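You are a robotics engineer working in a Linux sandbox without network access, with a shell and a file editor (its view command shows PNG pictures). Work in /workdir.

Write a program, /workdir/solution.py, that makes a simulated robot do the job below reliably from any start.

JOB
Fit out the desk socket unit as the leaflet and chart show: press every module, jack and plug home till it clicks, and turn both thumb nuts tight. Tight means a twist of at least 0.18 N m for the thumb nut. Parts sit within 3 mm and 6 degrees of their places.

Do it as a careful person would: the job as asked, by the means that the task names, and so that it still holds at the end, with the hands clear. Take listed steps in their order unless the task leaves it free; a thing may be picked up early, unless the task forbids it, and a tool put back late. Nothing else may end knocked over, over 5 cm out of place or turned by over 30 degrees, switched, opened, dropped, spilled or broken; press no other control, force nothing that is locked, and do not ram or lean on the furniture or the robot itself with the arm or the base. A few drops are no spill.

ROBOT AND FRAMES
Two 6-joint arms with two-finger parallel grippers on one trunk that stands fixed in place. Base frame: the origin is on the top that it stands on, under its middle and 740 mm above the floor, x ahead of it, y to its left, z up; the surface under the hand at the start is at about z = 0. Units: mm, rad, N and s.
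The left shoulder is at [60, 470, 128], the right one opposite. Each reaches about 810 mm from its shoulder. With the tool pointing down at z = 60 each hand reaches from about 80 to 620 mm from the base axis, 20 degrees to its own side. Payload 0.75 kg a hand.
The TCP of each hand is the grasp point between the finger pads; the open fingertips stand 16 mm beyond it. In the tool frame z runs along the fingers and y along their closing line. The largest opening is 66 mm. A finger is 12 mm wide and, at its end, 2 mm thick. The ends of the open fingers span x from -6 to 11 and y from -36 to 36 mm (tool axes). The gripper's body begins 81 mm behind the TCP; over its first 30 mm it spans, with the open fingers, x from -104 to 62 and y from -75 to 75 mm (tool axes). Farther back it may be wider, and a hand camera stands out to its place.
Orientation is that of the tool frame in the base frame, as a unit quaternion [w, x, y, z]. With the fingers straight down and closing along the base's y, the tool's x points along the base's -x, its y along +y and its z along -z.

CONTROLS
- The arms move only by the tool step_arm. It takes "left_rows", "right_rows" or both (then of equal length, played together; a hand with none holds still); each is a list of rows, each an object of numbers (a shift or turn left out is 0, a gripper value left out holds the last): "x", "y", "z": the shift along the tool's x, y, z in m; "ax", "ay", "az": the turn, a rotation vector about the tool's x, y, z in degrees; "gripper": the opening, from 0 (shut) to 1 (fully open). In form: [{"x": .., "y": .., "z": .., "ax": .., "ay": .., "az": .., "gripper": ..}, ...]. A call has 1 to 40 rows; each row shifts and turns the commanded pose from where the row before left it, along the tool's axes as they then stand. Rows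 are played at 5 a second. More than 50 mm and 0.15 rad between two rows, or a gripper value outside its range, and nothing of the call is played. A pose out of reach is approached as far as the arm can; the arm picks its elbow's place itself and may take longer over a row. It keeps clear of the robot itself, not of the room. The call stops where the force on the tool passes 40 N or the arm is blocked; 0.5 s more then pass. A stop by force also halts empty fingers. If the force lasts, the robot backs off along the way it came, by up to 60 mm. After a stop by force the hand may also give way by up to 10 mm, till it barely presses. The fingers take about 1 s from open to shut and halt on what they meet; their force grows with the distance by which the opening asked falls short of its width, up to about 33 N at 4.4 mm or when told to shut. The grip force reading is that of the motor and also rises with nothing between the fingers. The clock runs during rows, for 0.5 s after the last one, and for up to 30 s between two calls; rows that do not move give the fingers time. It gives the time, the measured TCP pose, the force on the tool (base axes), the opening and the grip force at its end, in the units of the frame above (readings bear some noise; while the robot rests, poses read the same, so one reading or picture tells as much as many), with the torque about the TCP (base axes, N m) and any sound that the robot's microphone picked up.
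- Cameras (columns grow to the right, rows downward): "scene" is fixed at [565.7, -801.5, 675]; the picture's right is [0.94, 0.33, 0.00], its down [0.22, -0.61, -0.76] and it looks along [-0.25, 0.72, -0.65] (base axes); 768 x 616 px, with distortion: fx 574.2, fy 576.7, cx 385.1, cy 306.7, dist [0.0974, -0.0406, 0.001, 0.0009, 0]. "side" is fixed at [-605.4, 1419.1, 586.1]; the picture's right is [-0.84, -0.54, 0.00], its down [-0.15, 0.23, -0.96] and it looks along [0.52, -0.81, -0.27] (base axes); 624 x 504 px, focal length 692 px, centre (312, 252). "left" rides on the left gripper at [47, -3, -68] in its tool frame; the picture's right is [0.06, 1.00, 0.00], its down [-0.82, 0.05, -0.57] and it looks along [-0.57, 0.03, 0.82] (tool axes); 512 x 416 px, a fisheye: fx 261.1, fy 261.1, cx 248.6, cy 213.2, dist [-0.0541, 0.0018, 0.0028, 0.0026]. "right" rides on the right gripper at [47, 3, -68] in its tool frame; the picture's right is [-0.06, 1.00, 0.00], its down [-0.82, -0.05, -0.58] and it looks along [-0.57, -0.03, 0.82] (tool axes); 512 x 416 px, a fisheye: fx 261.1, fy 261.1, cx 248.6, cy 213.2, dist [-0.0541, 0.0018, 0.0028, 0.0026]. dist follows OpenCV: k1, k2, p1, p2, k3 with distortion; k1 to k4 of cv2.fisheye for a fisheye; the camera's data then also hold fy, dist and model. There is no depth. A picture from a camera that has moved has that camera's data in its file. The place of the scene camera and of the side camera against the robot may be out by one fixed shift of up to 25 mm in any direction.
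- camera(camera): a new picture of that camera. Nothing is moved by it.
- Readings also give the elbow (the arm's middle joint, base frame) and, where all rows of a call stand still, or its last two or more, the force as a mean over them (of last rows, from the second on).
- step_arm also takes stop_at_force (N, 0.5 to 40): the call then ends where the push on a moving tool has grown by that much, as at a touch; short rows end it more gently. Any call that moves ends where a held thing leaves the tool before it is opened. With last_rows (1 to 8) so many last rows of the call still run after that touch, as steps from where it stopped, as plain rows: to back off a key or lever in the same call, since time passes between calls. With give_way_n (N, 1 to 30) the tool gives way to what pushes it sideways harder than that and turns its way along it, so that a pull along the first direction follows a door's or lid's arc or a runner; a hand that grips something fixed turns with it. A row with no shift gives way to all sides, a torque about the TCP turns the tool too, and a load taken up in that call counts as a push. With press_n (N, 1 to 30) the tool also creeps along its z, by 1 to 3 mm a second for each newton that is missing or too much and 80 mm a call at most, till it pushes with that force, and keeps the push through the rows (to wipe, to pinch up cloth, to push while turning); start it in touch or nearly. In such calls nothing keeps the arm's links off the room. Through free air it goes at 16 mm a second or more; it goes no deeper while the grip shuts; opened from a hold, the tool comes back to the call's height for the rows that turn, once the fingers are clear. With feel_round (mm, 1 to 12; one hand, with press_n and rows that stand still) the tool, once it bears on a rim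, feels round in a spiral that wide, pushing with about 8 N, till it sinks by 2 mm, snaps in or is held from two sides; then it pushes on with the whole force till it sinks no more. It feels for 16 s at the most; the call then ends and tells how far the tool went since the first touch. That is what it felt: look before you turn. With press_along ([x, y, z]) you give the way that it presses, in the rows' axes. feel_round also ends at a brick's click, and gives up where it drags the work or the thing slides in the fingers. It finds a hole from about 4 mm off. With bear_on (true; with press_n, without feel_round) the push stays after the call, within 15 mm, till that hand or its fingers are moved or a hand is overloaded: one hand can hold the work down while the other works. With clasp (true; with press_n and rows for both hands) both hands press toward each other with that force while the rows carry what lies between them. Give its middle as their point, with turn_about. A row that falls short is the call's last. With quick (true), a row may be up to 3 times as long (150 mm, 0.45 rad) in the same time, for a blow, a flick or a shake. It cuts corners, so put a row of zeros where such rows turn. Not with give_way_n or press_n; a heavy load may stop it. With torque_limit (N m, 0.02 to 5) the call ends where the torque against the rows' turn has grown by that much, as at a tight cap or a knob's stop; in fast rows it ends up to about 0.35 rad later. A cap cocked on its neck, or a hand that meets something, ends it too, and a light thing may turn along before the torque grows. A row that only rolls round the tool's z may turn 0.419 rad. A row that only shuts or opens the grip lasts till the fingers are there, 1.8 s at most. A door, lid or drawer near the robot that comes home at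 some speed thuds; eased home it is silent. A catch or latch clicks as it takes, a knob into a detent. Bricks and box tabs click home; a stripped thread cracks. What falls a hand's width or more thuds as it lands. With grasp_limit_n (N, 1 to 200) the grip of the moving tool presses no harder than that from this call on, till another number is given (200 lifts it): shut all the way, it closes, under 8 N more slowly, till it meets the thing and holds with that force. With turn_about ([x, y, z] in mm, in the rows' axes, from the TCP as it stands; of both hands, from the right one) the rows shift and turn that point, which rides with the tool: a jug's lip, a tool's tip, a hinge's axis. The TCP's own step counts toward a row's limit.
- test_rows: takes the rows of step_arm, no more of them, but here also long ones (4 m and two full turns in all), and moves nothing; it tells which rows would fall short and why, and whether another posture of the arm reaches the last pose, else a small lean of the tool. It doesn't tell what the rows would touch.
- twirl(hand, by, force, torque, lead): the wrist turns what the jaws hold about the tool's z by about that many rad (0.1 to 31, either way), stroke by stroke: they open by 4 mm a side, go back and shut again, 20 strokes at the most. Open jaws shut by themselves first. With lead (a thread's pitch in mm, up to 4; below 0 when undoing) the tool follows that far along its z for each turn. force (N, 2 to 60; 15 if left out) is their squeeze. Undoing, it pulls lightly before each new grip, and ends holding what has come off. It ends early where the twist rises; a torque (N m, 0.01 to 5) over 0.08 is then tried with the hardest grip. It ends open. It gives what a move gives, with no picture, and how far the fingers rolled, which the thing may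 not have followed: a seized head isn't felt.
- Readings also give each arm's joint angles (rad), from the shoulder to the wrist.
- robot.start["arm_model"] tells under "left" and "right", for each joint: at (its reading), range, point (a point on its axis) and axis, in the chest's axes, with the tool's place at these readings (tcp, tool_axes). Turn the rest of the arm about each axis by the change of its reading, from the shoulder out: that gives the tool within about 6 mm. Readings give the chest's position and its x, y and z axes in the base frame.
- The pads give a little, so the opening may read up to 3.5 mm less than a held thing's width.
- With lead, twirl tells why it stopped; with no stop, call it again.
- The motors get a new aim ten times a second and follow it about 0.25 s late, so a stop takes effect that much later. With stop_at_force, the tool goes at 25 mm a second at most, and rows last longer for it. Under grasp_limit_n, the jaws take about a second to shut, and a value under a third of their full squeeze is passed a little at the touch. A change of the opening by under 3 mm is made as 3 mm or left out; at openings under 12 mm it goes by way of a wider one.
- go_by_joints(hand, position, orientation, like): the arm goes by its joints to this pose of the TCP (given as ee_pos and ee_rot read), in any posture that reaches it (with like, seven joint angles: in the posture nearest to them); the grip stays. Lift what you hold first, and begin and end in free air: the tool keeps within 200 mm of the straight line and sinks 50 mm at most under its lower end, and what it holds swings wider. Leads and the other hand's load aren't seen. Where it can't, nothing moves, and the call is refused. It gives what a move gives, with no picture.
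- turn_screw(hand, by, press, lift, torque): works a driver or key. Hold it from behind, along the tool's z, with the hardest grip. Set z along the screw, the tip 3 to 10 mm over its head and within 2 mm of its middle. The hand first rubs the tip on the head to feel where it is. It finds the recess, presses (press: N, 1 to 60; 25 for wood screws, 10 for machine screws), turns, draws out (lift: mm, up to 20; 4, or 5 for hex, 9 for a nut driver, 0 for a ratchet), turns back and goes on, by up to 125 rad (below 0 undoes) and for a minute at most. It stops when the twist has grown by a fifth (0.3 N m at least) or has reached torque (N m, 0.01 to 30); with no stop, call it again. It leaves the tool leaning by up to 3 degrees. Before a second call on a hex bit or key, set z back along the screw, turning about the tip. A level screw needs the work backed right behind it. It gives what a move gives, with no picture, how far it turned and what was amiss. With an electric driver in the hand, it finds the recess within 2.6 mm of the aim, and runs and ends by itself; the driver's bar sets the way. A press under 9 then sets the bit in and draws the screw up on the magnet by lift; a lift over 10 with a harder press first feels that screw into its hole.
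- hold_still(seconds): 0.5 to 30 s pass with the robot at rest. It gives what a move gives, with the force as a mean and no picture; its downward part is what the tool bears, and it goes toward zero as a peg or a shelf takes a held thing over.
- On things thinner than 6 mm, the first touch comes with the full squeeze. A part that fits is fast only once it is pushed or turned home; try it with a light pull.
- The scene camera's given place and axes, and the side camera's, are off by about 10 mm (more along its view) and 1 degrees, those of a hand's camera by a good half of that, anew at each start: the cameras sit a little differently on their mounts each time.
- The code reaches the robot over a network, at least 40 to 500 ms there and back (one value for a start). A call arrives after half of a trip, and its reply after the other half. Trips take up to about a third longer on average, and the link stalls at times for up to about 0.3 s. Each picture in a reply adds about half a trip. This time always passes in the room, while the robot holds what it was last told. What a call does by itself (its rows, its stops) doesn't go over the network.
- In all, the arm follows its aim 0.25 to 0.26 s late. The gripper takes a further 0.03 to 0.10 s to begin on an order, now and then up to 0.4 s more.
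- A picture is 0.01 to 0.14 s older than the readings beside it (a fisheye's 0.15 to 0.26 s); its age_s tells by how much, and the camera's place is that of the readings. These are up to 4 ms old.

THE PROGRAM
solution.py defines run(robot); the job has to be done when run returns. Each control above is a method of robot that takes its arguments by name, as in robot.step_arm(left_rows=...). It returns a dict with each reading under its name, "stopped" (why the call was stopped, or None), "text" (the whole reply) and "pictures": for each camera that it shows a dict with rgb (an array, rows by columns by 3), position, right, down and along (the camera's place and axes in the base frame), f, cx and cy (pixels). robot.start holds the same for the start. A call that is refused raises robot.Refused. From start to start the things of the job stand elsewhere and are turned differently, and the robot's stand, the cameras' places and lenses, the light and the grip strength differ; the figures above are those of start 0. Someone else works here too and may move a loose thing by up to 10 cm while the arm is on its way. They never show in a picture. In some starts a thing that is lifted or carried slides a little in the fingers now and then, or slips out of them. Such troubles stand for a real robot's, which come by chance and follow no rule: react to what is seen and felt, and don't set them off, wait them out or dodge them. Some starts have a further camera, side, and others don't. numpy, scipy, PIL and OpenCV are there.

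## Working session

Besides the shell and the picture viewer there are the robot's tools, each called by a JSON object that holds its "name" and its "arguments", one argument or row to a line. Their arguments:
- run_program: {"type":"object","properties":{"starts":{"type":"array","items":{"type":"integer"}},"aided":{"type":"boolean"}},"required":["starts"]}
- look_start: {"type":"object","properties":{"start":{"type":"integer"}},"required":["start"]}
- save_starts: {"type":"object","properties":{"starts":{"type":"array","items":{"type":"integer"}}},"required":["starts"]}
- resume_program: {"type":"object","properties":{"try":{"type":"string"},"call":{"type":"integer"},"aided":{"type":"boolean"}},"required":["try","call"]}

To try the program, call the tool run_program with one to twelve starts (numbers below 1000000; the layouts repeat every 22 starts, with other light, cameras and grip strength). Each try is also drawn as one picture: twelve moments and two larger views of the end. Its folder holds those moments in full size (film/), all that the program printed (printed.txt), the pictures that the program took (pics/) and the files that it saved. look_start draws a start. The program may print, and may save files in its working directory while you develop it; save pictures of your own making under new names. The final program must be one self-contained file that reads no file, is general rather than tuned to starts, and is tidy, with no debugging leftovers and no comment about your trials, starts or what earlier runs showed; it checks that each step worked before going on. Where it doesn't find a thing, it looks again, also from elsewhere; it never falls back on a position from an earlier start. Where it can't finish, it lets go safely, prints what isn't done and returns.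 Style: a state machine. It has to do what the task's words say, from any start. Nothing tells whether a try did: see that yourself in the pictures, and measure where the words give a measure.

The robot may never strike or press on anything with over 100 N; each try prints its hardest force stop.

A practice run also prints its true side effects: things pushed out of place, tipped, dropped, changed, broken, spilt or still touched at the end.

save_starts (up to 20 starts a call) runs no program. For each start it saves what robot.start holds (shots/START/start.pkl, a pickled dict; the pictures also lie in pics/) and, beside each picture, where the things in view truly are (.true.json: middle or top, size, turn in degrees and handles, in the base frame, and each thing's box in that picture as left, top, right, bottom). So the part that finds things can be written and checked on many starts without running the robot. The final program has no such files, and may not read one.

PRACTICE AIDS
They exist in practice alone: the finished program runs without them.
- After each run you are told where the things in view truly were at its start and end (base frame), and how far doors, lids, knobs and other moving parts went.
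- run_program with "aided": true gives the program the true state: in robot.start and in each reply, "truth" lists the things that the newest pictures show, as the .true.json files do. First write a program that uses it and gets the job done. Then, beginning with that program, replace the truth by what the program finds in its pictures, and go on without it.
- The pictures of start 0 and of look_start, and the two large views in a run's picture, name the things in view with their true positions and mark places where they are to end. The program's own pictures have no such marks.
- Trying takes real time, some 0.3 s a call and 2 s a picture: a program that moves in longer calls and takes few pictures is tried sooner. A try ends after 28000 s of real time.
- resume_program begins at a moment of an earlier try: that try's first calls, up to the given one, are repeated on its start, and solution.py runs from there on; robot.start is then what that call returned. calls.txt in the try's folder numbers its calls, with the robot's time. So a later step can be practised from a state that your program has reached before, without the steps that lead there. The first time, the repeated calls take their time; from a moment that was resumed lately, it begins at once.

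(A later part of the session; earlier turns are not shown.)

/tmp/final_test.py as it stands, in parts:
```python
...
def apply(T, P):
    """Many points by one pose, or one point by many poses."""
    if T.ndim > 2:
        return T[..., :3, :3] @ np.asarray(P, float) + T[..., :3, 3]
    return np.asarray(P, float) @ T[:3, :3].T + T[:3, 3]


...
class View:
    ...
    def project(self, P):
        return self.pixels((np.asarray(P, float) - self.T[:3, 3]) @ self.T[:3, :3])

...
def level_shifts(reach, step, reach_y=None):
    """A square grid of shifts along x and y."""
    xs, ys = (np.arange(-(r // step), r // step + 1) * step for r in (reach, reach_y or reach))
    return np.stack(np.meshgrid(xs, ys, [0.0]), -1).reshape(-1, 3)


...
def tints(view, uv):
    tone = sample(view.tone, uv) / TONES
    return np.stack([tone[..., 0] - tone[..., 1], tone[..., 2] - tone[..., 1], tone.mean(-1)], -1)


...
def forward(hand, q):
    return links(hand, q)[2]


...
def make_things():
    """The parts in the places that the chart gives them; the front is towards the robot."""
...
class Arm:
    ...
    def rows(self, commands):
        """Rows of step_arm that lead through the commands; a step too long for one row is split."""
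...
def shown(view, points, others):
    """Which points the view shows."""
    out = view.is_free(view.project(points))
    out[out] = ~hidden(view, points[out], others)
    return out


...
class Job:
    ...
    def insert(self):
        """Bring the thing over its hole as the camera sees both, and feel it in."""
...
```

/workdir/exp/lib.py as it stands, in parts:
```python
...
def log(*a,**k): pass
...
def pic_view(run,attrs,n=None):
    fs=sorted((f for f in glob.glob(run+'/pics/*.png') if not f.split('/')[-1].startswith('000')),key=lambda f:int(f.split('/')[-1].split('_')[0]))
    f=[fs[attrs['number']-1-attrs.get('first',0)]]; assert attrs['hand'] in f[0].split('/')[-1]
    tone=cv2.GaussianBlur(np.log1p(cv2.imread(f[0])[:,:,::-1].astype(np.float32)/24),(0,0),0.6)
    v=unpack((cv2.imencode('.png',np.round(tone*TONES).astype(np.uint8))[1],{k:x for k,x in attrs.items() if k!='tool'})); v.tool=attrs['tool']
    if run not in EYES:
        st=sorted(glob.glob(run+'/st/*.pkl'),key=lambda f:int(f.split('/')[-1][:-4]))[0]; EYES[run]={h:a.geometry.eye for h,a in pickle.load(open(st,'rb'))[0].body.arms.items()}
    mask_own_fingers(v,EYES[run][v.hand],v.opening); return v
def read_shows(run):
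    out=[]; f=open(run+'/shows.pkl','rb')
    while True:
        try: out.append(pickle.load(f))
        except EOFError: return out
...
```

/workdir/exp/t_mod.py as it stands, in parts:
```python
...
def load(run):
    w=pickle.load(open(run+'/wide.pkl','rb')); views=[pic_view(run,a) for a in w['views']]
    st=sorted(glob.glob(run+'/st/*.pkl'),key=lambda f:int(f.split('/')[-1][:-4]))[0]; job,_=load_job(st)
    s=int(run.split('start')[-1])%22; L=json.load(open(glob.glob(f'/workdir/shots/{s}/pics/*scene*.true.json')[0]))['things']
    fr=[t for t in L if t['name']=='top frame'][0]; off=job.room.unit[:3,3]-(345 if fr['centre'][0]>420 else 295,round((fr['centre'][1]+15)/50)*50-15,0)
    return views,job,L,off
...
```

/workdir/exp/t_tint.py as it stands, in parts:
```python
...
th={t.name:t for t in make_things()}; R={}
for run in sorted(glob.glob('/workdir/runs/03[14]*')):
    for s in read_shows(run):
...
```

```bash
cd /workdir && cat src/d_things.py; cat exp/lib.py | head -120; cat exp/dev.py
```

```text
# ---------------------------------------------------------------- the gripper

OPENING = 66.0
TIP = np.array([2.5, 0, 14.5])


def finger_section(z, width):
    """The x and y that a finger spans at a given z of the tool."""
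    back = TIP[2] - z
    inner = width / 2 + 0.1 * back
    return (-2.7 - 0.366 * min(back, 66), 7.7 + 0.19 * back if back < 54 else 26.0,
            inner, inner + min(2.0 + 0.32 * max(back, 0), 16.5))


def finger_shape(width):
    """The edges of both fingers that the hand's own camera sees."""
    shape = Shape(1.5)
    for side in (-1, 1):
        def at(x, z, out=0.0):
            return x, side * (width / 2 + 1.51 - 0.1 * z + out), z

        for a, b in (((7.6, 14.5), (-2.6, 14.5)), ((-2.6, 14.5), (-25.3, -47.6)), ((1.2, -3.9), (9.2, -44.7)),
                     ((9.2, -44.7), (18.1, -54.1)), ((15.8, -57.2), (-0.9, -57.1)), ((7.6, 14.5, 1.9), (13.2, -14.8, 9.8))):
            shape.edge(at(*a), at(*b), -side * EY)
        for x in (10.8, -1.3, -13.4):
            shape.outline([at(x + math.cos(a), -63.4 + math.sin(a)) for a in np.arange(8) * math.pi / 4], -side * EY)
    shape.solid((0, 0, -201), (1, 1, -200))
    return shape.done()


BODY_BOXES = np.array([[(-26, -76, -112), (26, 76, -77)], [(-106, -24, -138), (-56, 24, -81)], [(-60, -26, -132), (-20, 26, -97)],
                       [(24, -10, -92), (62, 10, -64)], [(-40, -36, -170), (28, 36, -105)], [(-36, -36, -232), (36, 36, -165)]], float)


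def surface(box, pitch):
    """Points on the faces of a box."""
    axes = [np.linspace(lo, hi, int((hi - lo) / pitch) + 2) for lo, hi in box.T]
    grid = np.stack(np.meshgrid(*axes), -1).reshape(-1, 3)
    return grid[((grid == box[0]) | (grid == box[1])).any(1)]


def finger_corners(widths, levels):
    """The eight corners of each piece of what the two fingers sweep between some openings, cut at the levels."""
    pieces = []
    for side, pair in itertools.product((-1, 1), zip(levels, levels[1:])):
        sections = [finger_section(z, min(widths))[:3] + finger_section(z, max(widths))[3:] for z in pair]
        pieces.append([(sections[k][i], side * sections[k][2 + j], pair[k]) for i, j, k in np.ndindex(2, 2, 2)])
    return np.array(pieces)


def strike_out(view, points):
    """Strike out the pixels that a convex solid fills, given by points on it in the camera's axes."""
    points = points[points[:, 2] > 0]
    if len(points):
        hull = cv2.convexHull(np.round(view.pixels(points)).astype(np.int32))
        cv2.fillConvexPoly(view.free, hull, 0)
        cv2.polylines(view.free, [hull], True, 0, 4)


def mask_own_fingers(view, mount, width):
    """Strike out the pixels that the hand's own fingers fill."""
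    levels = (14.5, 4, -8, -20, -30, -39, -40, -56, -75)
    for side in (-1, 1):
        for pair in zip(levels, levels[1:]):
            rings = []
            for z in pair:
                x0, x1, y0, y1 = finger_section(z, width)
                rings.append(surface(np.array([(x0, y0, z), (x1, y1 + 1, z)]), 8) * (1, side, 1))
            strike_out(view, apply(inv(mount), np.concatenate(rings)))


# ---------------------------------------------------------------- the unit and its parts, in the unit's axes

HOUSING_TOP, BAY, PITCH = 38.0, 44.3, 48.0
RACK_X, RACK_TOP = -110.0, 23.8
STUD_Y, STUD_TOP = 186.2, 62.1
FRAME_X = 100.0
NUT_TRAVEL = 5.5


def bay_y(number):
    return PITCH * (4 - number)


def unit_shape():
    """The housing, the rack and the frame's stand, which are screwed to the table."""
    shape = Shape(3)
    shape.block(60, 405.2, 0, HOUSING_TOP, skip=("-z",), solid=False)
    shape.solid((-30, -202.6, 0), (30, 202.6, 4))
    for number in range(1, 8):
        shape.rectangle(0, bay_y(number), HOUSING_TOP, BAY, BAY)
        if number < 7:
            shape.solid((-30, bay_y(number + 1) + BAY / 2, 0), (30, bay_y(number) - BAY / 2, HOUSING_TOP))
    for side in (-1, 1):
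        for lo, hi in (((BAY / 2, -202.6, 0), (30, 202.6, HOUSING_TOP)), ((-30, bay_y(1) + BAY / 2, 0), (30, 202.6, HOUSING_TOP)),
                       ((-12, 202, 0), (12, 226, 5))):
            shape.solid(*np.sort(np.array([lo, hi]) * (side, side, 1), axis=0))
        shape.solid(*np.sort(np.array([(RACK_X - 12, 245 * side, 0), (RACK_X + 12, 269 * side, 5)]), axis=0))
        shape.cylinder(0, side * STUD_Y, HOUSING_TOP, STUD_TOP, 4.8, rims=(1,))
    shape.solid((FRAME_X - 26, -172, 0), (FRAME_X + 26, 172, 5))
    for side in (-1, 1):
        shape.solid((FRAME_X - 26, side * 135 - 7, 0), (FRAME_X + 26, side * 135 + 7, 12))
        shape.solid((FRAME_X - 12, side * 184 - 12, 0), (FRAME_X + 12, side * 184 + 12, 5))
    shape.box((RACK_X - 16, -245, 0), (RACK_X + 16, 245, RACK_TOP), skip=("-z",))
    for k in range(4):
        shape.rectangle(RACK_X, 75 + 50 * k, RACK_TOP, 15.6, 16.9)
    shape.rectangle(RACK_X, -30, RACK_TOP, 5.6, 14.5)
    for y in (-132.8, -151.8, -207.8, -226.8):
        shape.circle(RACK_X, y, RACK_TOP, 5.5)
    return shape.done()


def solid_shape(boxes):
    """A shape that only stands in the way."""
    shape = Shape(1000)
    for lo, hi in boxes:
        shape.box(lo, hi)
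    return shape.done()


def board_shape(width, length):
    """A leaning board: x runs up its face and z stands out of it."""
    shape = Shape(4)
    shape.edge((0, -width / 2, 0), (0, width / 2, 0), EZ)
    for side in (-1, 1):
        shape.edge((0, side * width / 2, 0), (length * 0.6, side * width / 2, 0), EZ)
    shape.solid((-2, -width / 2 - 3, -120), (length, width / 2 + 3, 3), inset=4)
    return shape.done()


def frame_shape():
    shape = Shape(3)
    shape.block(58.2, 406, 0, 10, skip=("-z",), solid=False)
    shape.rectangle(0, 0, 10, 47.9, 336)
    for side in (-1, 1):
        shape.circle(0, side * STUD_Y, 10, 6, weight=2)
        for lo, hi in (((24, -203, 0), (29.1, 203, 10)), ((-29.1, 168, 0), (29.1, 203, 10))):
            shape.solid(*np.sort(np.array([lo, hi]) * (side, side, 1), axis=0))
    return shape.done()


def module_shape(face):
    shape = Shape(2.5)
    shape.block(42.7, 42.7, 2, 30, skip=("+z",), solid=False)
    shape.solid((-21.4, -21.4, 0), (21.4, 21.4, 30))
    shape.cores[-1][0, 2] = 2.2
    shape.block(46.8, 46.8, 30, 42)
    x, y, sx, sy = {"socket": (0, 9.5, 4.6, 4.6), "usb": (11.5, 0, 5.1, 12.5), "carrier": (11.5, 0, 15.3, 16.8),
                    "rocker": (0, 0, 23.4, 16.6), "blank": (0, 0, 0, 0)}[face]
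    shape.rocker, grid = face == "rocker", level_shifts(17, 1.2)
    beyond = (np.abs(np.abs(grid[:, :2]) - (x, y)) - (sx / 2, sy / 2)).max(1)
    shape.faces = [(EZ, grid[beyond > 2 + 4 * shape.rocker] + EZ * 42, grid[beyond < -1.2] + EZ * (42 + 3.5 * shape.rocker))]
    shape.faces += [(R[:, 2], (level_shifts(12, 2) + EZ * 21.4) @ R.T + EZ * 16, grid[:0]) for R in rot_z(circle_steps(90)) @ rot_y(rad(90))]
    for side in (-1, 1):
        if face == "socket":
            shape.circle(0, y * side, 42, sx)
        elif face in ("usb", "carrier"):
            shape.rectangle(x * side, 0, 42, sx, sy)
    if face == "socket":
        shape.circle(0, 0, 42, 38.2, weight=0.6)
    if shape.rocker:
        shape.rectangle(0, 0, 45.5, sx, sy, 0.4)
        shape.solid((-sx / 2, -sy / 2, 42), (sx / 2, sy / 2, 48), inset=2.9)
    return shape.done()


def jack_shape(port):
    shape = Shape(1.5)
    shape.block(13.9, 15.6, 1, 18, skip=("+z", "-z"), solid=False)
    shape.block(13.9, 15.6, 0, 3, skip=("+z",), radius=1, solid=False)
    shape.solid((-7, -7.8, 0), (7, 7.8, 18), inset=0.5)
    shape.block(17.8, 20.7, 18, 28.8)
    if len(port) == 2:
        shape.rectangle(0, 0, 28.8, *port)
    else:
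        shape.circle(0, 0, 28.8, *port)
    return shape.done()


def dongle_shape(tongue, body, radius):
    """tongue and body are each (thickness, width, height of the upper end)."""
    shape = Shape(1.5)
    shape.block(*tongue[:2], 0, tongue[2], skip=("+z",))
    shape.block(*body[:2], tongue[2], body[2], radius=radius)
    return shape.done()


def with_pins(shape, length):
    for y in (-9.5, 9.5):
        shape.cylinder(0, y, 1.5, length, 3.7, rims=())
        shape.edge((0, y - 1, 0), (0, y + 1, 0), EX, -EX)
        shape.solid((-1, y - 1, 0), (1, y + 1, 2))
    return shape.done()


def charger_shape():
    shape = Shape(2)
    shape.block(22.6, 35.8, 19.5, 62.8, radius=3)
    return with_pins(shape, 19.5)


def plug_shape():
    shape = Shape(2)
    shape.cylinder(0, 0, 17.9, 20.5, 35.7)
    shape.block(5.8, 23.6, 19, 35, skip=("-z",), radius=1.5)
    return with_pins(shape, 17.9)


def nut_shape():
    shape = Shape(1.5)
    shape.cylinder(0, 0, 1.5, 13.8, 24.7)
    shape.circle(0, 0, 13.8, 6.1, weight=2)
    shape.solid((-8, -8, 0), (8, 8, 2))
    return shape.done()


UNIT = unit_shape()
BOARDS = ((board_shape(420, 310), 215), (board_shape(340, 220), -210))
BOARD_LEAN = rad(59)
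import glob,pickle,time,sys,os,re
def log(*a,**k): pass
def show(*a,**k): pass
for _f in sorted(glob.glob('/workdir/src/[a-y]_*.py')): exec(compile(open(_f).read(),_f,'exec'))
np.set_printoptions(suppress=True,linewidth=200,precision=2)
def tool(p,yaw=0,tilt=0,roll=0): return pose(p,rot_z(rad(yaw))@rot_y(rad(tilt))@rot_x(rad(roll))@DOWN)
def bgr(v): return np.clip(24*np.expm1(v.tone[:,:,::-1]/TONES),0,255).astype(np.uint8)
def overlay(v,items,s=2,box=None,gamma=1.0,rot=False,mask=False):
    im=bgr(v)
    if gamma!=1: im=(255*(im/255.)**gamma).astype(np.uint8)
    if mask: im[cv2.morphologyEx(v.free,cv2.MORPH_GRADIENT,np.ones((2,2),np.uint8))>0]=(255,0,0)
    x0,y0=0,0
    if box is not None:
        x0,y0,x1,y1=[int(b) for b in box]; im=cv2.copyMakeBorder(im,600,600,600,600,0)[y0+600:y1+600,x0+600:x1+600]
    im=cv2.resize(im,None,fx=s,fy=s,interpolation=cv2.INTER_CUBIC if s>1 else cv2.INTER_AREA)
    for k,(sh,T) in enumerate(items):
        idx=seen_points(v,sh,T,[it for j,it in enumerate(items) if j!=k],most=5000) if hasattr(sh,'n1') else slice(None)
        for u in (v.project(apply(T,sh.points[idx]))-(x0,y0)+0.5)*s-0.5:
            cv2.circle(im,(int(u[0]*16),int(u[1]*16)),10 if s<4 else 14,[(0,255,0),(255,0,255),(0,255,255),(255,255,0)][k%4],-1,cv2.LINE_AA,4)
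    return cv2.rotate(im,cv2.ROTATE_180) if rot else im
def zoom(v,p,r,items=(),size=300,gamma=.6,**kw):
    c=np.clip(v.project(p),-200,700); k=norm(v.project(p+v.T[:3,0]*r)-v.project(p)); k=min(max(int(k),8),250)
    return cv2.resize(overlay(v,list(items),size/2/k,(int(c[0])-k,int(c[1])-k,int(c[0])+k,int(c[1])+k),gamma=gamma,rot=True,**kw),(size,size))
def label(im,t):
    for k,l in enumerate(t.split('\n')):
        cv2.putText(im,l,(2,11+12*k),0,.4,(0,0,0),3); cv2.putText(im,l,(2,11+12*k),0,.4,(255,255,255),1)
    return im
def mont(ims,n,out):
    H=max(i.shape[0] for i in ims); W=max(i.shape[1] for i in ims)
    ims=[cv2.copyMakeBorder(i,0,H-i.shape[0],0,W-i.shape[1],0) for i in ims]
    while len(ims)%n: ims.append(np.zeros_like(ims[0]))
    cv2.imwrite(out,np.vstack([np.hstack(ims[i:i+n]) for i in range(0,len(ims),n)]))
def extra(text): return ' | '.join(l for l in text.split('\n') if l.strip() and not re.match(r'(t:|stops so far|left_|right_|chest|(left|right) joints allow)',l))
def pack(v): return (cv2.imencode('.png',v.tone)[1],{k:x for k,x in v.__dict__.items() if k not in('tone','free','unmasked','maps')})
def unpack(e):
    v=View.__new__(View); v.__dict__.update(e[1]); v.tone=cv2.imdecode(e[0],1); v.maps=None
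    v.free=np.zeros(v.tone.shape[:2],np.uint8); v.free[3:-3,3:-3]=1
    y,x=np.ogrid[:v.height,:v.width]; v.free[np.hypot(x-v.centre[0],y-v.centre[1])>262]=0; v.unmasked=v.free.copy()
    if hasattr(v,'tool'): mask_own_fingers(v,inv(v.tool)@v.T,v.opening)
    return v
def rectify(v,z,xr,yr,s=1):
    X,Y=np.meshgrid(np.arange(xr[1],xr[0],-1/s),np.arange(yr[1],yr[0],-1/s),indexing='ij'); uv=v.project(np.stack([X,Y,X*0+z],-1))
    return (sample(bgr(v),uv)*v.is_free(uv)[...,None]).astype(np.uint8)
KINDS='MODULE JACK FRAME NUT PLUG CHARGER STICK RECEIVER DONGLE'.split()
def load_job(path):
    job,state,_=pickle.load(open(path,'rb')); fresh={t.name:t for t in make_things()}
    for t in job.room.things:
        f=fresh[t.name]
        if job.plan and job.plan.thing is t: f.kind.grasps=t.kind.grasps
        t.kind,t.shape,t.seat,t.slot=f.kind,f.shape,f.seat,f.slot
        for k,x in f.__dict__.items(): t.__dict__.setdefault(k,x)
    return job,state
EYES={}
def pic_view(run,attrs,n=None):
    fs=sorted((f for f in glob.glob(run+'/pics/*.png') if not f.split('/')[-1].startswith('000')),key=lambda f:int(f.split('/')[-1].split('_')[0]))
    f=[fs[attrs['number']-1-attrs.get('first',0)]]; assert attrs['hand'] in f[0].split('/')[-1]
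    tone=cv2.GaussianBlur(np.log1p(cv2.imread(f[0])[:,:,::-1].astype(np.float32)/24),(0,0),0.6)
    v=unpack((cv2.imencode('.png',np.round(tone*TONES).astype(np.uint8))[1],{k:x for k,x in attrs.items() if k!='tool'})); v.tool=attrs['tool']
    if run not in EYES:
        st=sorted(glob.glob(run+'/st/*.pkl'),key=lambda f:int(f.split('/')[-1][:-4]))[0]; EYES[run]={h:a.geometry.eye for h,a in pickle.load(open(st,'rb'))[0].body.arms.items()}
    mask_own_fingers(v,EYES[run][v.hand],v.opening); return v
def read_shows(run):
    out=[]; f=open(run+'/shows.pkl','rb')
    while True:
        try: out.append(pickle.load(f))
        except EOFError: return out
def plots(panels,cols,out='/workdir/v/a.png',w=500,h=200):
    """panels: (title,[(x,y,bgr),..])"""
    ims=[]
    for title,series in panels:
        im=np.full((h,w,3),255,np.uint8); X=np.concatenate([s[0] for s in series]); Y=np.concatenate([s[1] for s in series])
        x0,x1=X.min(),X.max()+1e-9; y0,y1=np.percentile(Y,(0.5,99.5)); y1+=1e-9
        cv2.line(im,(0,int(h-10-(0-y0)/(y1-y0)*(h-20))),(w,int(h-10-(0-y0)/(y1-y0)*(h-20))),(200,200,200))
        for x,y,c in series:
            for a,b in zip(x,y): cv2.circle(im,(int(5+(a-x0)/(x1-x0)*(w-10)),int(h-10-(b-y0)/(y1-y0)*(h-20))),2,c,-1)
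        cv2.rectangle(im,(0,0),(w-1,h-1),0); ims.append(label(im,'%s x %.2f..%.2f y %.1f..%.1f'%(title,x0,x1,y0,y1)))
    mont(ims,cols,out)
"""dev wrapper: logs, state pickles, resume"""
import sys; sys.path.insert(0,'/workdir/exp')
import lib
from lib import *
import traceback, copy, json
class Proxy:
    def __init__(s,robot,n=0): s.r=robot; s.n=n; s.t=robot.start['t']; s.start=robot.start; s.Refused=robot.Refused; s.picn={}; s.truths=open('truth.pkl','wb')
    def __getattr__(s,name):
        f=getattr(s.r,name)
        def g(**k):
            s.n+=1; r=f(**k); s.t=r.get('t',s.t) or s.t
            if r.get('truth'): pickle.dump((s.n,r['truth']),s.truths); s.truths.flush()
            if name!='camera':
                e=extra(r['text']).replace('; the commanded pose is now the measured one','')
                if e: lib.log('    TEXT',e[:300])
            return r
        return g
def fmt(a):
    if isinstance(a,np.ndarray): return '['+' '.join('%.1f'%x for x in a.ravel())+']'
    if isinstance(a,float): return '%.1f'%a
    if isinstance(a,(list,tuple)): return '('+', '.join(x if isinstance(x,str) else '%.2f'%x if isinstance(x,float) else fmt(x) for x in a)+')'
    return str(a)
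def run(robot,resume=None,patch=None,stop=None,hook=None):
    out=open('log.txt','w'); shows=open('shows.pkl','wb'); os.makedirs('st',exist_ok=True)
    P=Proxy(robot,int(resume.split('/')[-1].split('.')[0]) if resume else 0)
    moves=open('moves.pkl','wb'); play0=lib.Body.play
    def play(s,commands,widths=None,**o):
        pre={a.hand:dict(q0=a.q,c0=a.command,bias=a.bias.copy(),cmds=np.array(c)) for a,c in commands.items()}
        try: return play0(s,commands,widths,**o)
        finally:
            for a in commands: pickle.dump(dict(pre[a.hand],hand=a.hand,n=P.n,q1=a.q,o=o,stopped=s.stopped,force=a.force),moves)
            moves.flush()
    lib.Body.play=play
    def log(*a,job=None,state=None,arm=None,way=None,slow=None):
        if way is not None: pickle.dump(dict(hand=arm.hand,n=P.n,way=np.array(way),slow=slow),moves)
        print('%d %.0f %.0f'%(P.n,P.t,time.process_time()),*map(fmt,a),file=out,flush=True)
        if job is not None and state.name in('CHOOSE','DECIDE','RECOVER'):
            r,job.body.robot=job.body.robot,None
            try: pickle.dump((job,state.name,{k:getattr(lib,k).grasps for k in KINDS}),open('st/%d.pkl'%P.n,'wb'))
            finally: job.body.robot=r
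        if job is not None and hook: hook(job,state)
        if job is not None and stop and stop(job,state): raise KeyboardInterrupt
    def show(view,tag,thing,T,at=None):
        pickle.dump(dict(n=view.call,tag=tag,name=thing.name,T=T,at=at,view={k:x for k,x in view.__dict__.items() if k not in('tone','free','unmasked','maps')}),shows); shows.flush()
    lib.log,lib.show=log,show
    look0=lib.Body.look
    def look(s,arm):
        v=look0(s,arm); v.call=P.n; P.first=v.first=getattr(P,'__dict__').get('first',v.number-1); return v
    lib.Body.look=look
    seek0=lib.Scout.seek
    def seek(s,things,around,views=()):
        if views: pickle.dump(dict(views=[({k:x for k,x in v.__dict__.items() if k not in('tone','free','unmasked','maps')}) for v in views],unit=s.room.unit),open('wide.pkl','wb'))
        return seek0(s,things,around,views)
    lib.Scout.seek=seek
    try:
        if resume:
            job,state=load_job('/workdir/runs/'+resume); job.body.robot=P
            if patch: patch(job)
            job.run(State[state])
        else: Job(P).run()
    except KeyboardInterrupt: print('stopped by dev')
    except Exception: log(traceback.format_exc()); print(traceback.format_exc()[-600:])
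    log('END')
```

```bash
cd /workdir && cat > exp/t_q.py <<'E'
import sys; sys.path.insert(0,'exp')
from lib import *
for run in sorted(glob.glob('runs/00[4-9]*/log.pkl'))[:5]:
    L=pickle.load(open(run,'rb'))
    for hand in HANDS:
        G=[];A=[];B=[];Ms=[];Ts=[]
        for e in L:
            r=e.get('res')
            if not r or hand+'_ee_pos' not in r: continue
            a=np.delete(r[hand+'_joint angles'],2); T=forward(hand,a)
            G.append(np.array(r[hand+'_ee_pos'])-T[:3,3])
            p=e.get('pic')
            if p is not None and e.get('h')==hand:
                Ts.append(T); Ms.append(np.array(p['position']))
        G=np.array(G)
        if len(Ts)>8:
            Ts=np.array(Ts); Ms=np.array(Ms)
            X=np.concatenate([np.c_[np.eye(3),T[:3,:3]] for T in Ts]); y=(Ms-Ts[:,:3,3]).ravel()
            s=np.linalg.lstsq(X,y,rcond=None)[0]; res=(y-X@s).std()
        else: s=res=None
        print(run[5:15],hand,len(G),'ee-FK',G.mean(0),G.std(0),'pic base/tool',s,res)
E
python exp/t_q.py
```

```text
004_start0 left 202 ee-FK [-0.18  0.38  0.28] [0.24 0.2  0.41] pic base/tool [ -0.33  -0.9    0.82  46.89  -2.9  -68.79] 0.3252374180049843
004_start0 right 202 ee-FK [-0.3  -0.24 -0.  ] [0.2  0.21 0.39] pic base/tool [ -0.15   0.81   1.16  47.07   2.89 -68.16] 0.2901412403702234
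004_start1 left 202 ee-FK [-0.26  0.06  0.24] [0.24 0.32 0.35] pic base/tool [ -1.12   0.63   1.78  46.95  -2.91 -67.74] 0.30357650630459393
004_start1 right 202 ee-FK [-0.3  -0.3  -0.03] [0.23 0.29 0.25] pic base/tool [  0.78  -0.64   1.13  47.11   2.88 -67.94] 0.27657561393624175
005_start0 left 272 ee-FK [-0.1   0.43 -0.24] [0.24 0.22 0.38] pic base/tool [ -0.39  -0.96   2.09  47.29  -2.84 -67.54] 0.25931544610025736
005_start0 right 272 ee-FK [-0.32 -0.34 -0.23] [0.27 0.17 0.31] pic base/tool [ -0.16   0.86   0.56  47.06   2.92 -68.5 ] 0.24164002088308317
005_start2 left 272 ee-FK [-0.23  0.33 -0.15] [0.3  0.22 0.33] pic base/tool [  0.29  -0.77   1.91  47.18  -2.81 -67.64] 0.26007167082833127
005_start2 right 272 ee-FK [-0.2  -0.25 -0.15] [0.22 0.26 0.22] pic base/tool [ -0.68   0.87   0.45  46.91   2.88 -68.51] 0.2411968967596062
008_start0 left 212 ee-FK [-0.28  0.08  0.11] [0.24 0.27 0.29] pic base/tool [ -0.31  -0.9    1.19  47.04  -2.99 -68.56] 0.29524843044192556
008_start0 right 212 ee-FK [-0.35 -0.25  0.02] [0.27 0.24 0.36] pic base/tool [ -0.21   0.93   0.56  46.93   2.86 -68.61] 0.2829155494501391
```

```bash
cd /workdir && cat exp/ed.py && cat exp/t_face.py && cat exp/t_find.py && cat build.py && ls exp | tr '\n' ' '
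```

```text
def sub(f,a,b,n=1):
    p='/workdir/'+f; s=open(p).read()
    assert s.count(a)>=1,(f,a[:60],'missing'); assert n==0 or s.count(a)==n,(f,a[:60],s.count(a))
    open(p,'w').write(s.replace(a,b))
def between(f,a,b,new):
    p='/workdir/'+f; s=open(p).read(); i=s.index(a); j=s.index(b,i+1) if b else len(s)
    open(p,'w').write(s[:i]+new+s[j:])
import sys; sys.path.insert(0,'/workdir/exp')
from lib import *
th={t.name:t for t in make_things()}; rows=[]
for run in sorted(glob.glob('/workdir/runs/%s*'%sys.argv[1])):
    for s in read_shows(run):
        t=th[s['name']]
        if t.kind is MODULE and t.turns<4 and s['tag'] in('load','seated'):
            v=pic_view(run,s['view']); T=s['T']
            a=face_error(v,t.shape,T,[]); b=face_error(v,t.shape,T@pose(R=tipped(2,90)),[])
            rows.append((run.split('start')[-1],s['n'],s['tag'],s['name'],a[0],b[0],a[1],T[2,2]))
pickle.dump(rows,open('/tmp/face.pkl','wb'))
for tag in('load','seated'):
  for name in sorted({r[3] for r in rows}):
    R=[r for r in rows if r[2]==tag and r[3]==name and r[7]>0.9]; d=np.array([r[4]-r[5] for r in R if r[6]>0])
    print(tag,name,len(R),len(d),np.percentile(d,(0,10,50,90,100)).round(3).tolist() if len(d) else '',[(r[0],r[1],round(r[4],3),round(r[5],3)) for r in R if r[4]-r[5]>-0.02 and r[6]>0][:8])
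"""offline: find things in the wide views of a batch. args: runprefix [modules|all] [starts]"""
import sys; sys.path.insert(0,'/workdir/exp')
from t_mod import *
want=[int(a) for a in sys.argv[3:]]
for run in sorted(glob.glob('/workdir/runs/'+sys.argv[1]+'*'),key=lambda r:int(r.split('start')[-1])):
    s=int(run.split('start')[-1])
    if want and s not in want: continue
    views,job,L,off=load(run); room=job.room; t0=time.process_time()
    loose=[t for t in room.things if t.kind is not FRAME]
    for t in loose: t.lose(None)
    if sys.argv[2]=='modules': loose=[t for t in loose if t.kind is MODULE]
    find_things(views,loose,room,True); first={t:t.merit for t in loose}
    find_things(views,[t for t in loose if t.merit<SURE],room,False); out=[]
    for k,th in enumerate(loose):
        if th.pose is None: out.append(th.name+' NONE'); continue
        if th.kind in (NUT,PLUG): out.append('%.2f'%th.merit); continue
        t=L[k+1] if k<7 else min(L,key=lambda t:norm(np.array(t['centre'])+off-th.middle)); d=norm(np.array(t['centre'])+off-th.middle); tilt=angle_to(th.pose[:3,2],EZ)
        dy=(np.degrees(np.arctan2(th.pose[1,0],th.pose[0,0]))-t['yaw']-90+90)%180-90 if k<6 else 0
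        out.append('%.2f'%th.merit+(' <%s d%.0f tilt %.0f/%.0f yaw %.0f>'%(th.name,d,tilt,t['tilt'],dy) if d>5 or abs(tilt-t['tilt'])>10 or abs(dy)>6 else ''))
    print(s,' '.join(out),'%.0fs'%(time.process_time()-t0),flush=True)
"""python build.py final|dev [resume] : writes solution.py"""
import sys,glob,re
mode=sys.argv[1]
if mode=='dev':
    extra=sys.argv[2] if len(sys.argv)>2 else ''
    open('solution.py','w').write("import sys; sys.path.insert(0,'/workdir/exp')\nimport dev\nfrom lib import *\ndef run(robot): dev.run(robot%s)\n"%(','+extra if extra else ''))
else:
    text=open('src/0_head.py').read()+''.join(open(f).read() for f in sorted(glob.glob('src/[a-y]_*.py')))
    text=''.join(l for l in text.splitlines(True) if not re.match(r'\s*(log|show)\(',l))
    compile(text,'solution.py','exec')
    open('solution.py','w').write(text); print(len(text.splitlines()),'lines')
__pycache__ asym.py asym2.py ba.py base.py cal.pkl cal.py data.py dbg.py det.py det.sh dev.py ed.py feels.py fing.py fingerP.pkl first.py fix.py fix0.pkl fix2.py fix3.pkl fix3.py fr.py fr_data.py fr_fit.py fr_fit2.py fr_fit3.py fr_fit4.py fr_fit5.py fr_fit6.py hts.py kin.py lab.py lab_bay.py lab_gauge.py lib.py loads.py mv.py parts.py parts2.py reach.py sh.py sm.py sure.pkl sv.py t_body.py t_body2.py t_drag.py t_face.py t_find.py t_load.py t_mod.py t_off.py t_plan.py t_plan2.py t_q.py t_search.py t_sure.py t_sure2.py t_tint.py tr.py unitP.pkl vz.py 
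```

```bash
cd /workdir && cat > exp/t_cross.py <<'E'
import sys; sys.path.insert(0,'/workdir/exp')
from lib import *
def marks(view, shape, points, plain):
    tint = tints(view, view.project(points))
    off = tint - np.median(tint[plain], 0)
    red = np.clip((off[:, 0] - 0.2) / 0.15, 0, 1)
    dark = np.clip((-off[:, 2] - 0.25) / 0.15, 0, 1) * (1 - red)
    return (red, dark) if shape.rocker else (dark, red)
def cross(view,shape,T):
    _,plain,marked=shape.faces[0]
    grid=level_shifts(17,1.0)+EZ*marked[0,2]
    grid=grid[norm(grid[:,:2],axis=1)<17]
    P=apply(T,grid); seen=shown(view,P,[])
    w=marks(view,shape,P,norm(grid[:,:2],axis=1)>14)[0]*seen
    if w.sum()<5: return 0,seen.mean(),w.sum()
    c=np.cov(grid[:,:2].T,aweights=w+1e-6); m=marked.var(0)
    return (c[0,0]-c[1,1])/(m[0]-m[1]),seen.mean(),w.sum()
th={t.name:t for t in make_things()}; rows=[]
for run in sorted(glob.glob('/workdir/runs/03[14]*')):
    for s in read_shows(run):
        t=th[s['name']]
        if t.kind is MODULE and t.turns<4 and s['tag'] in('load','seated') and s['T'][2,2]>0.95:
            v=pic_view(run,s['view']); T=s['T']
            rows.append((run.split('/')[-1].replace('_start','/'),s['n'],s['tag'],s['name'],*cross(v,t.shape,T)))
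for tag in('load','seated'):
  for name in sorted({r[3] for r in rows}):
    R=[r for r in rows if r[2]==tag and r[3]==name]; d=np.array([r[4] for r in R if r[5]>0.8])
    print(tag,name,len(R),len(d),np.percentile(d,(0,10,50,90,100)).round(2).tolist() if len(d) else '',[(r[0],r[1],float(round(r[4],2)),float(round(r[5],2)),int(r[6])) for r in R if r[4]<0.1 and r[5]>0.8][:6])
E
python exp/t_cross.py
```

```text
load black carrier 65 65 [0.35, 0.62, 0.72, 0.78, 0.87] []
load charging module 94 94 [0.86, 0.96, 1.01, 1.03, 1.07] []
load red socket 63 63 [0.04, 0.47, 1.14, 1.18, 1.2] [('031/3', 167, 0.04, 1.0, 82)]
load switch 74 74 [-0.17, 0.08, 1.39, 1.48, 4.13] [('031/10', 789, 0.0, 1.0, 0), ('031/10', 794, 0.0, 1.0, 0), ('034/1', 285, -0.07, 1.0, 617), ('034/1', 288, -0.02, 1.0, 611), ('034/13', 285, -0.17, 1.0, 618), ('034/14', 248, 0.02, 1.0, 619)]
load white carrier 84 84 [0.71, 0.71, 0.72, 0.74, 0.76] []
load white socket 59 59 [-1.11, 0.8, 1.12, 1.15, 1.2] [('034/19', 115, -1.11, 1.0, 42)]
seated black carrier 37 37 [-0.07, 0.42, 0.71, 0.76, 0.77] [('034/15', 490, -0.07, 1.0, 7)]
seated charging module 38 38 [0.88, 0.96, 1.01, 1.02, 1.03] []
seated red socket 38 38 [0.25, 0.63, 1.16, 1.18, 1.2] []
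seated switch 35 35 [0.0, 0.57, 1.4, 1.72, 2.03] [('034/12', 257, 0.0, 1.0, 0), ('034/20', 246, 0.06, 1.0, 607)]
seated white carrier 43 43 [0.71, 0.71, 0.71, 0.72, 0.73] []
seated white socket 28 28 [-1.18, 1.09, 1.11, 1.14, 1.15] [('034/19', 121, -1.18, 1.0, 46)]
```

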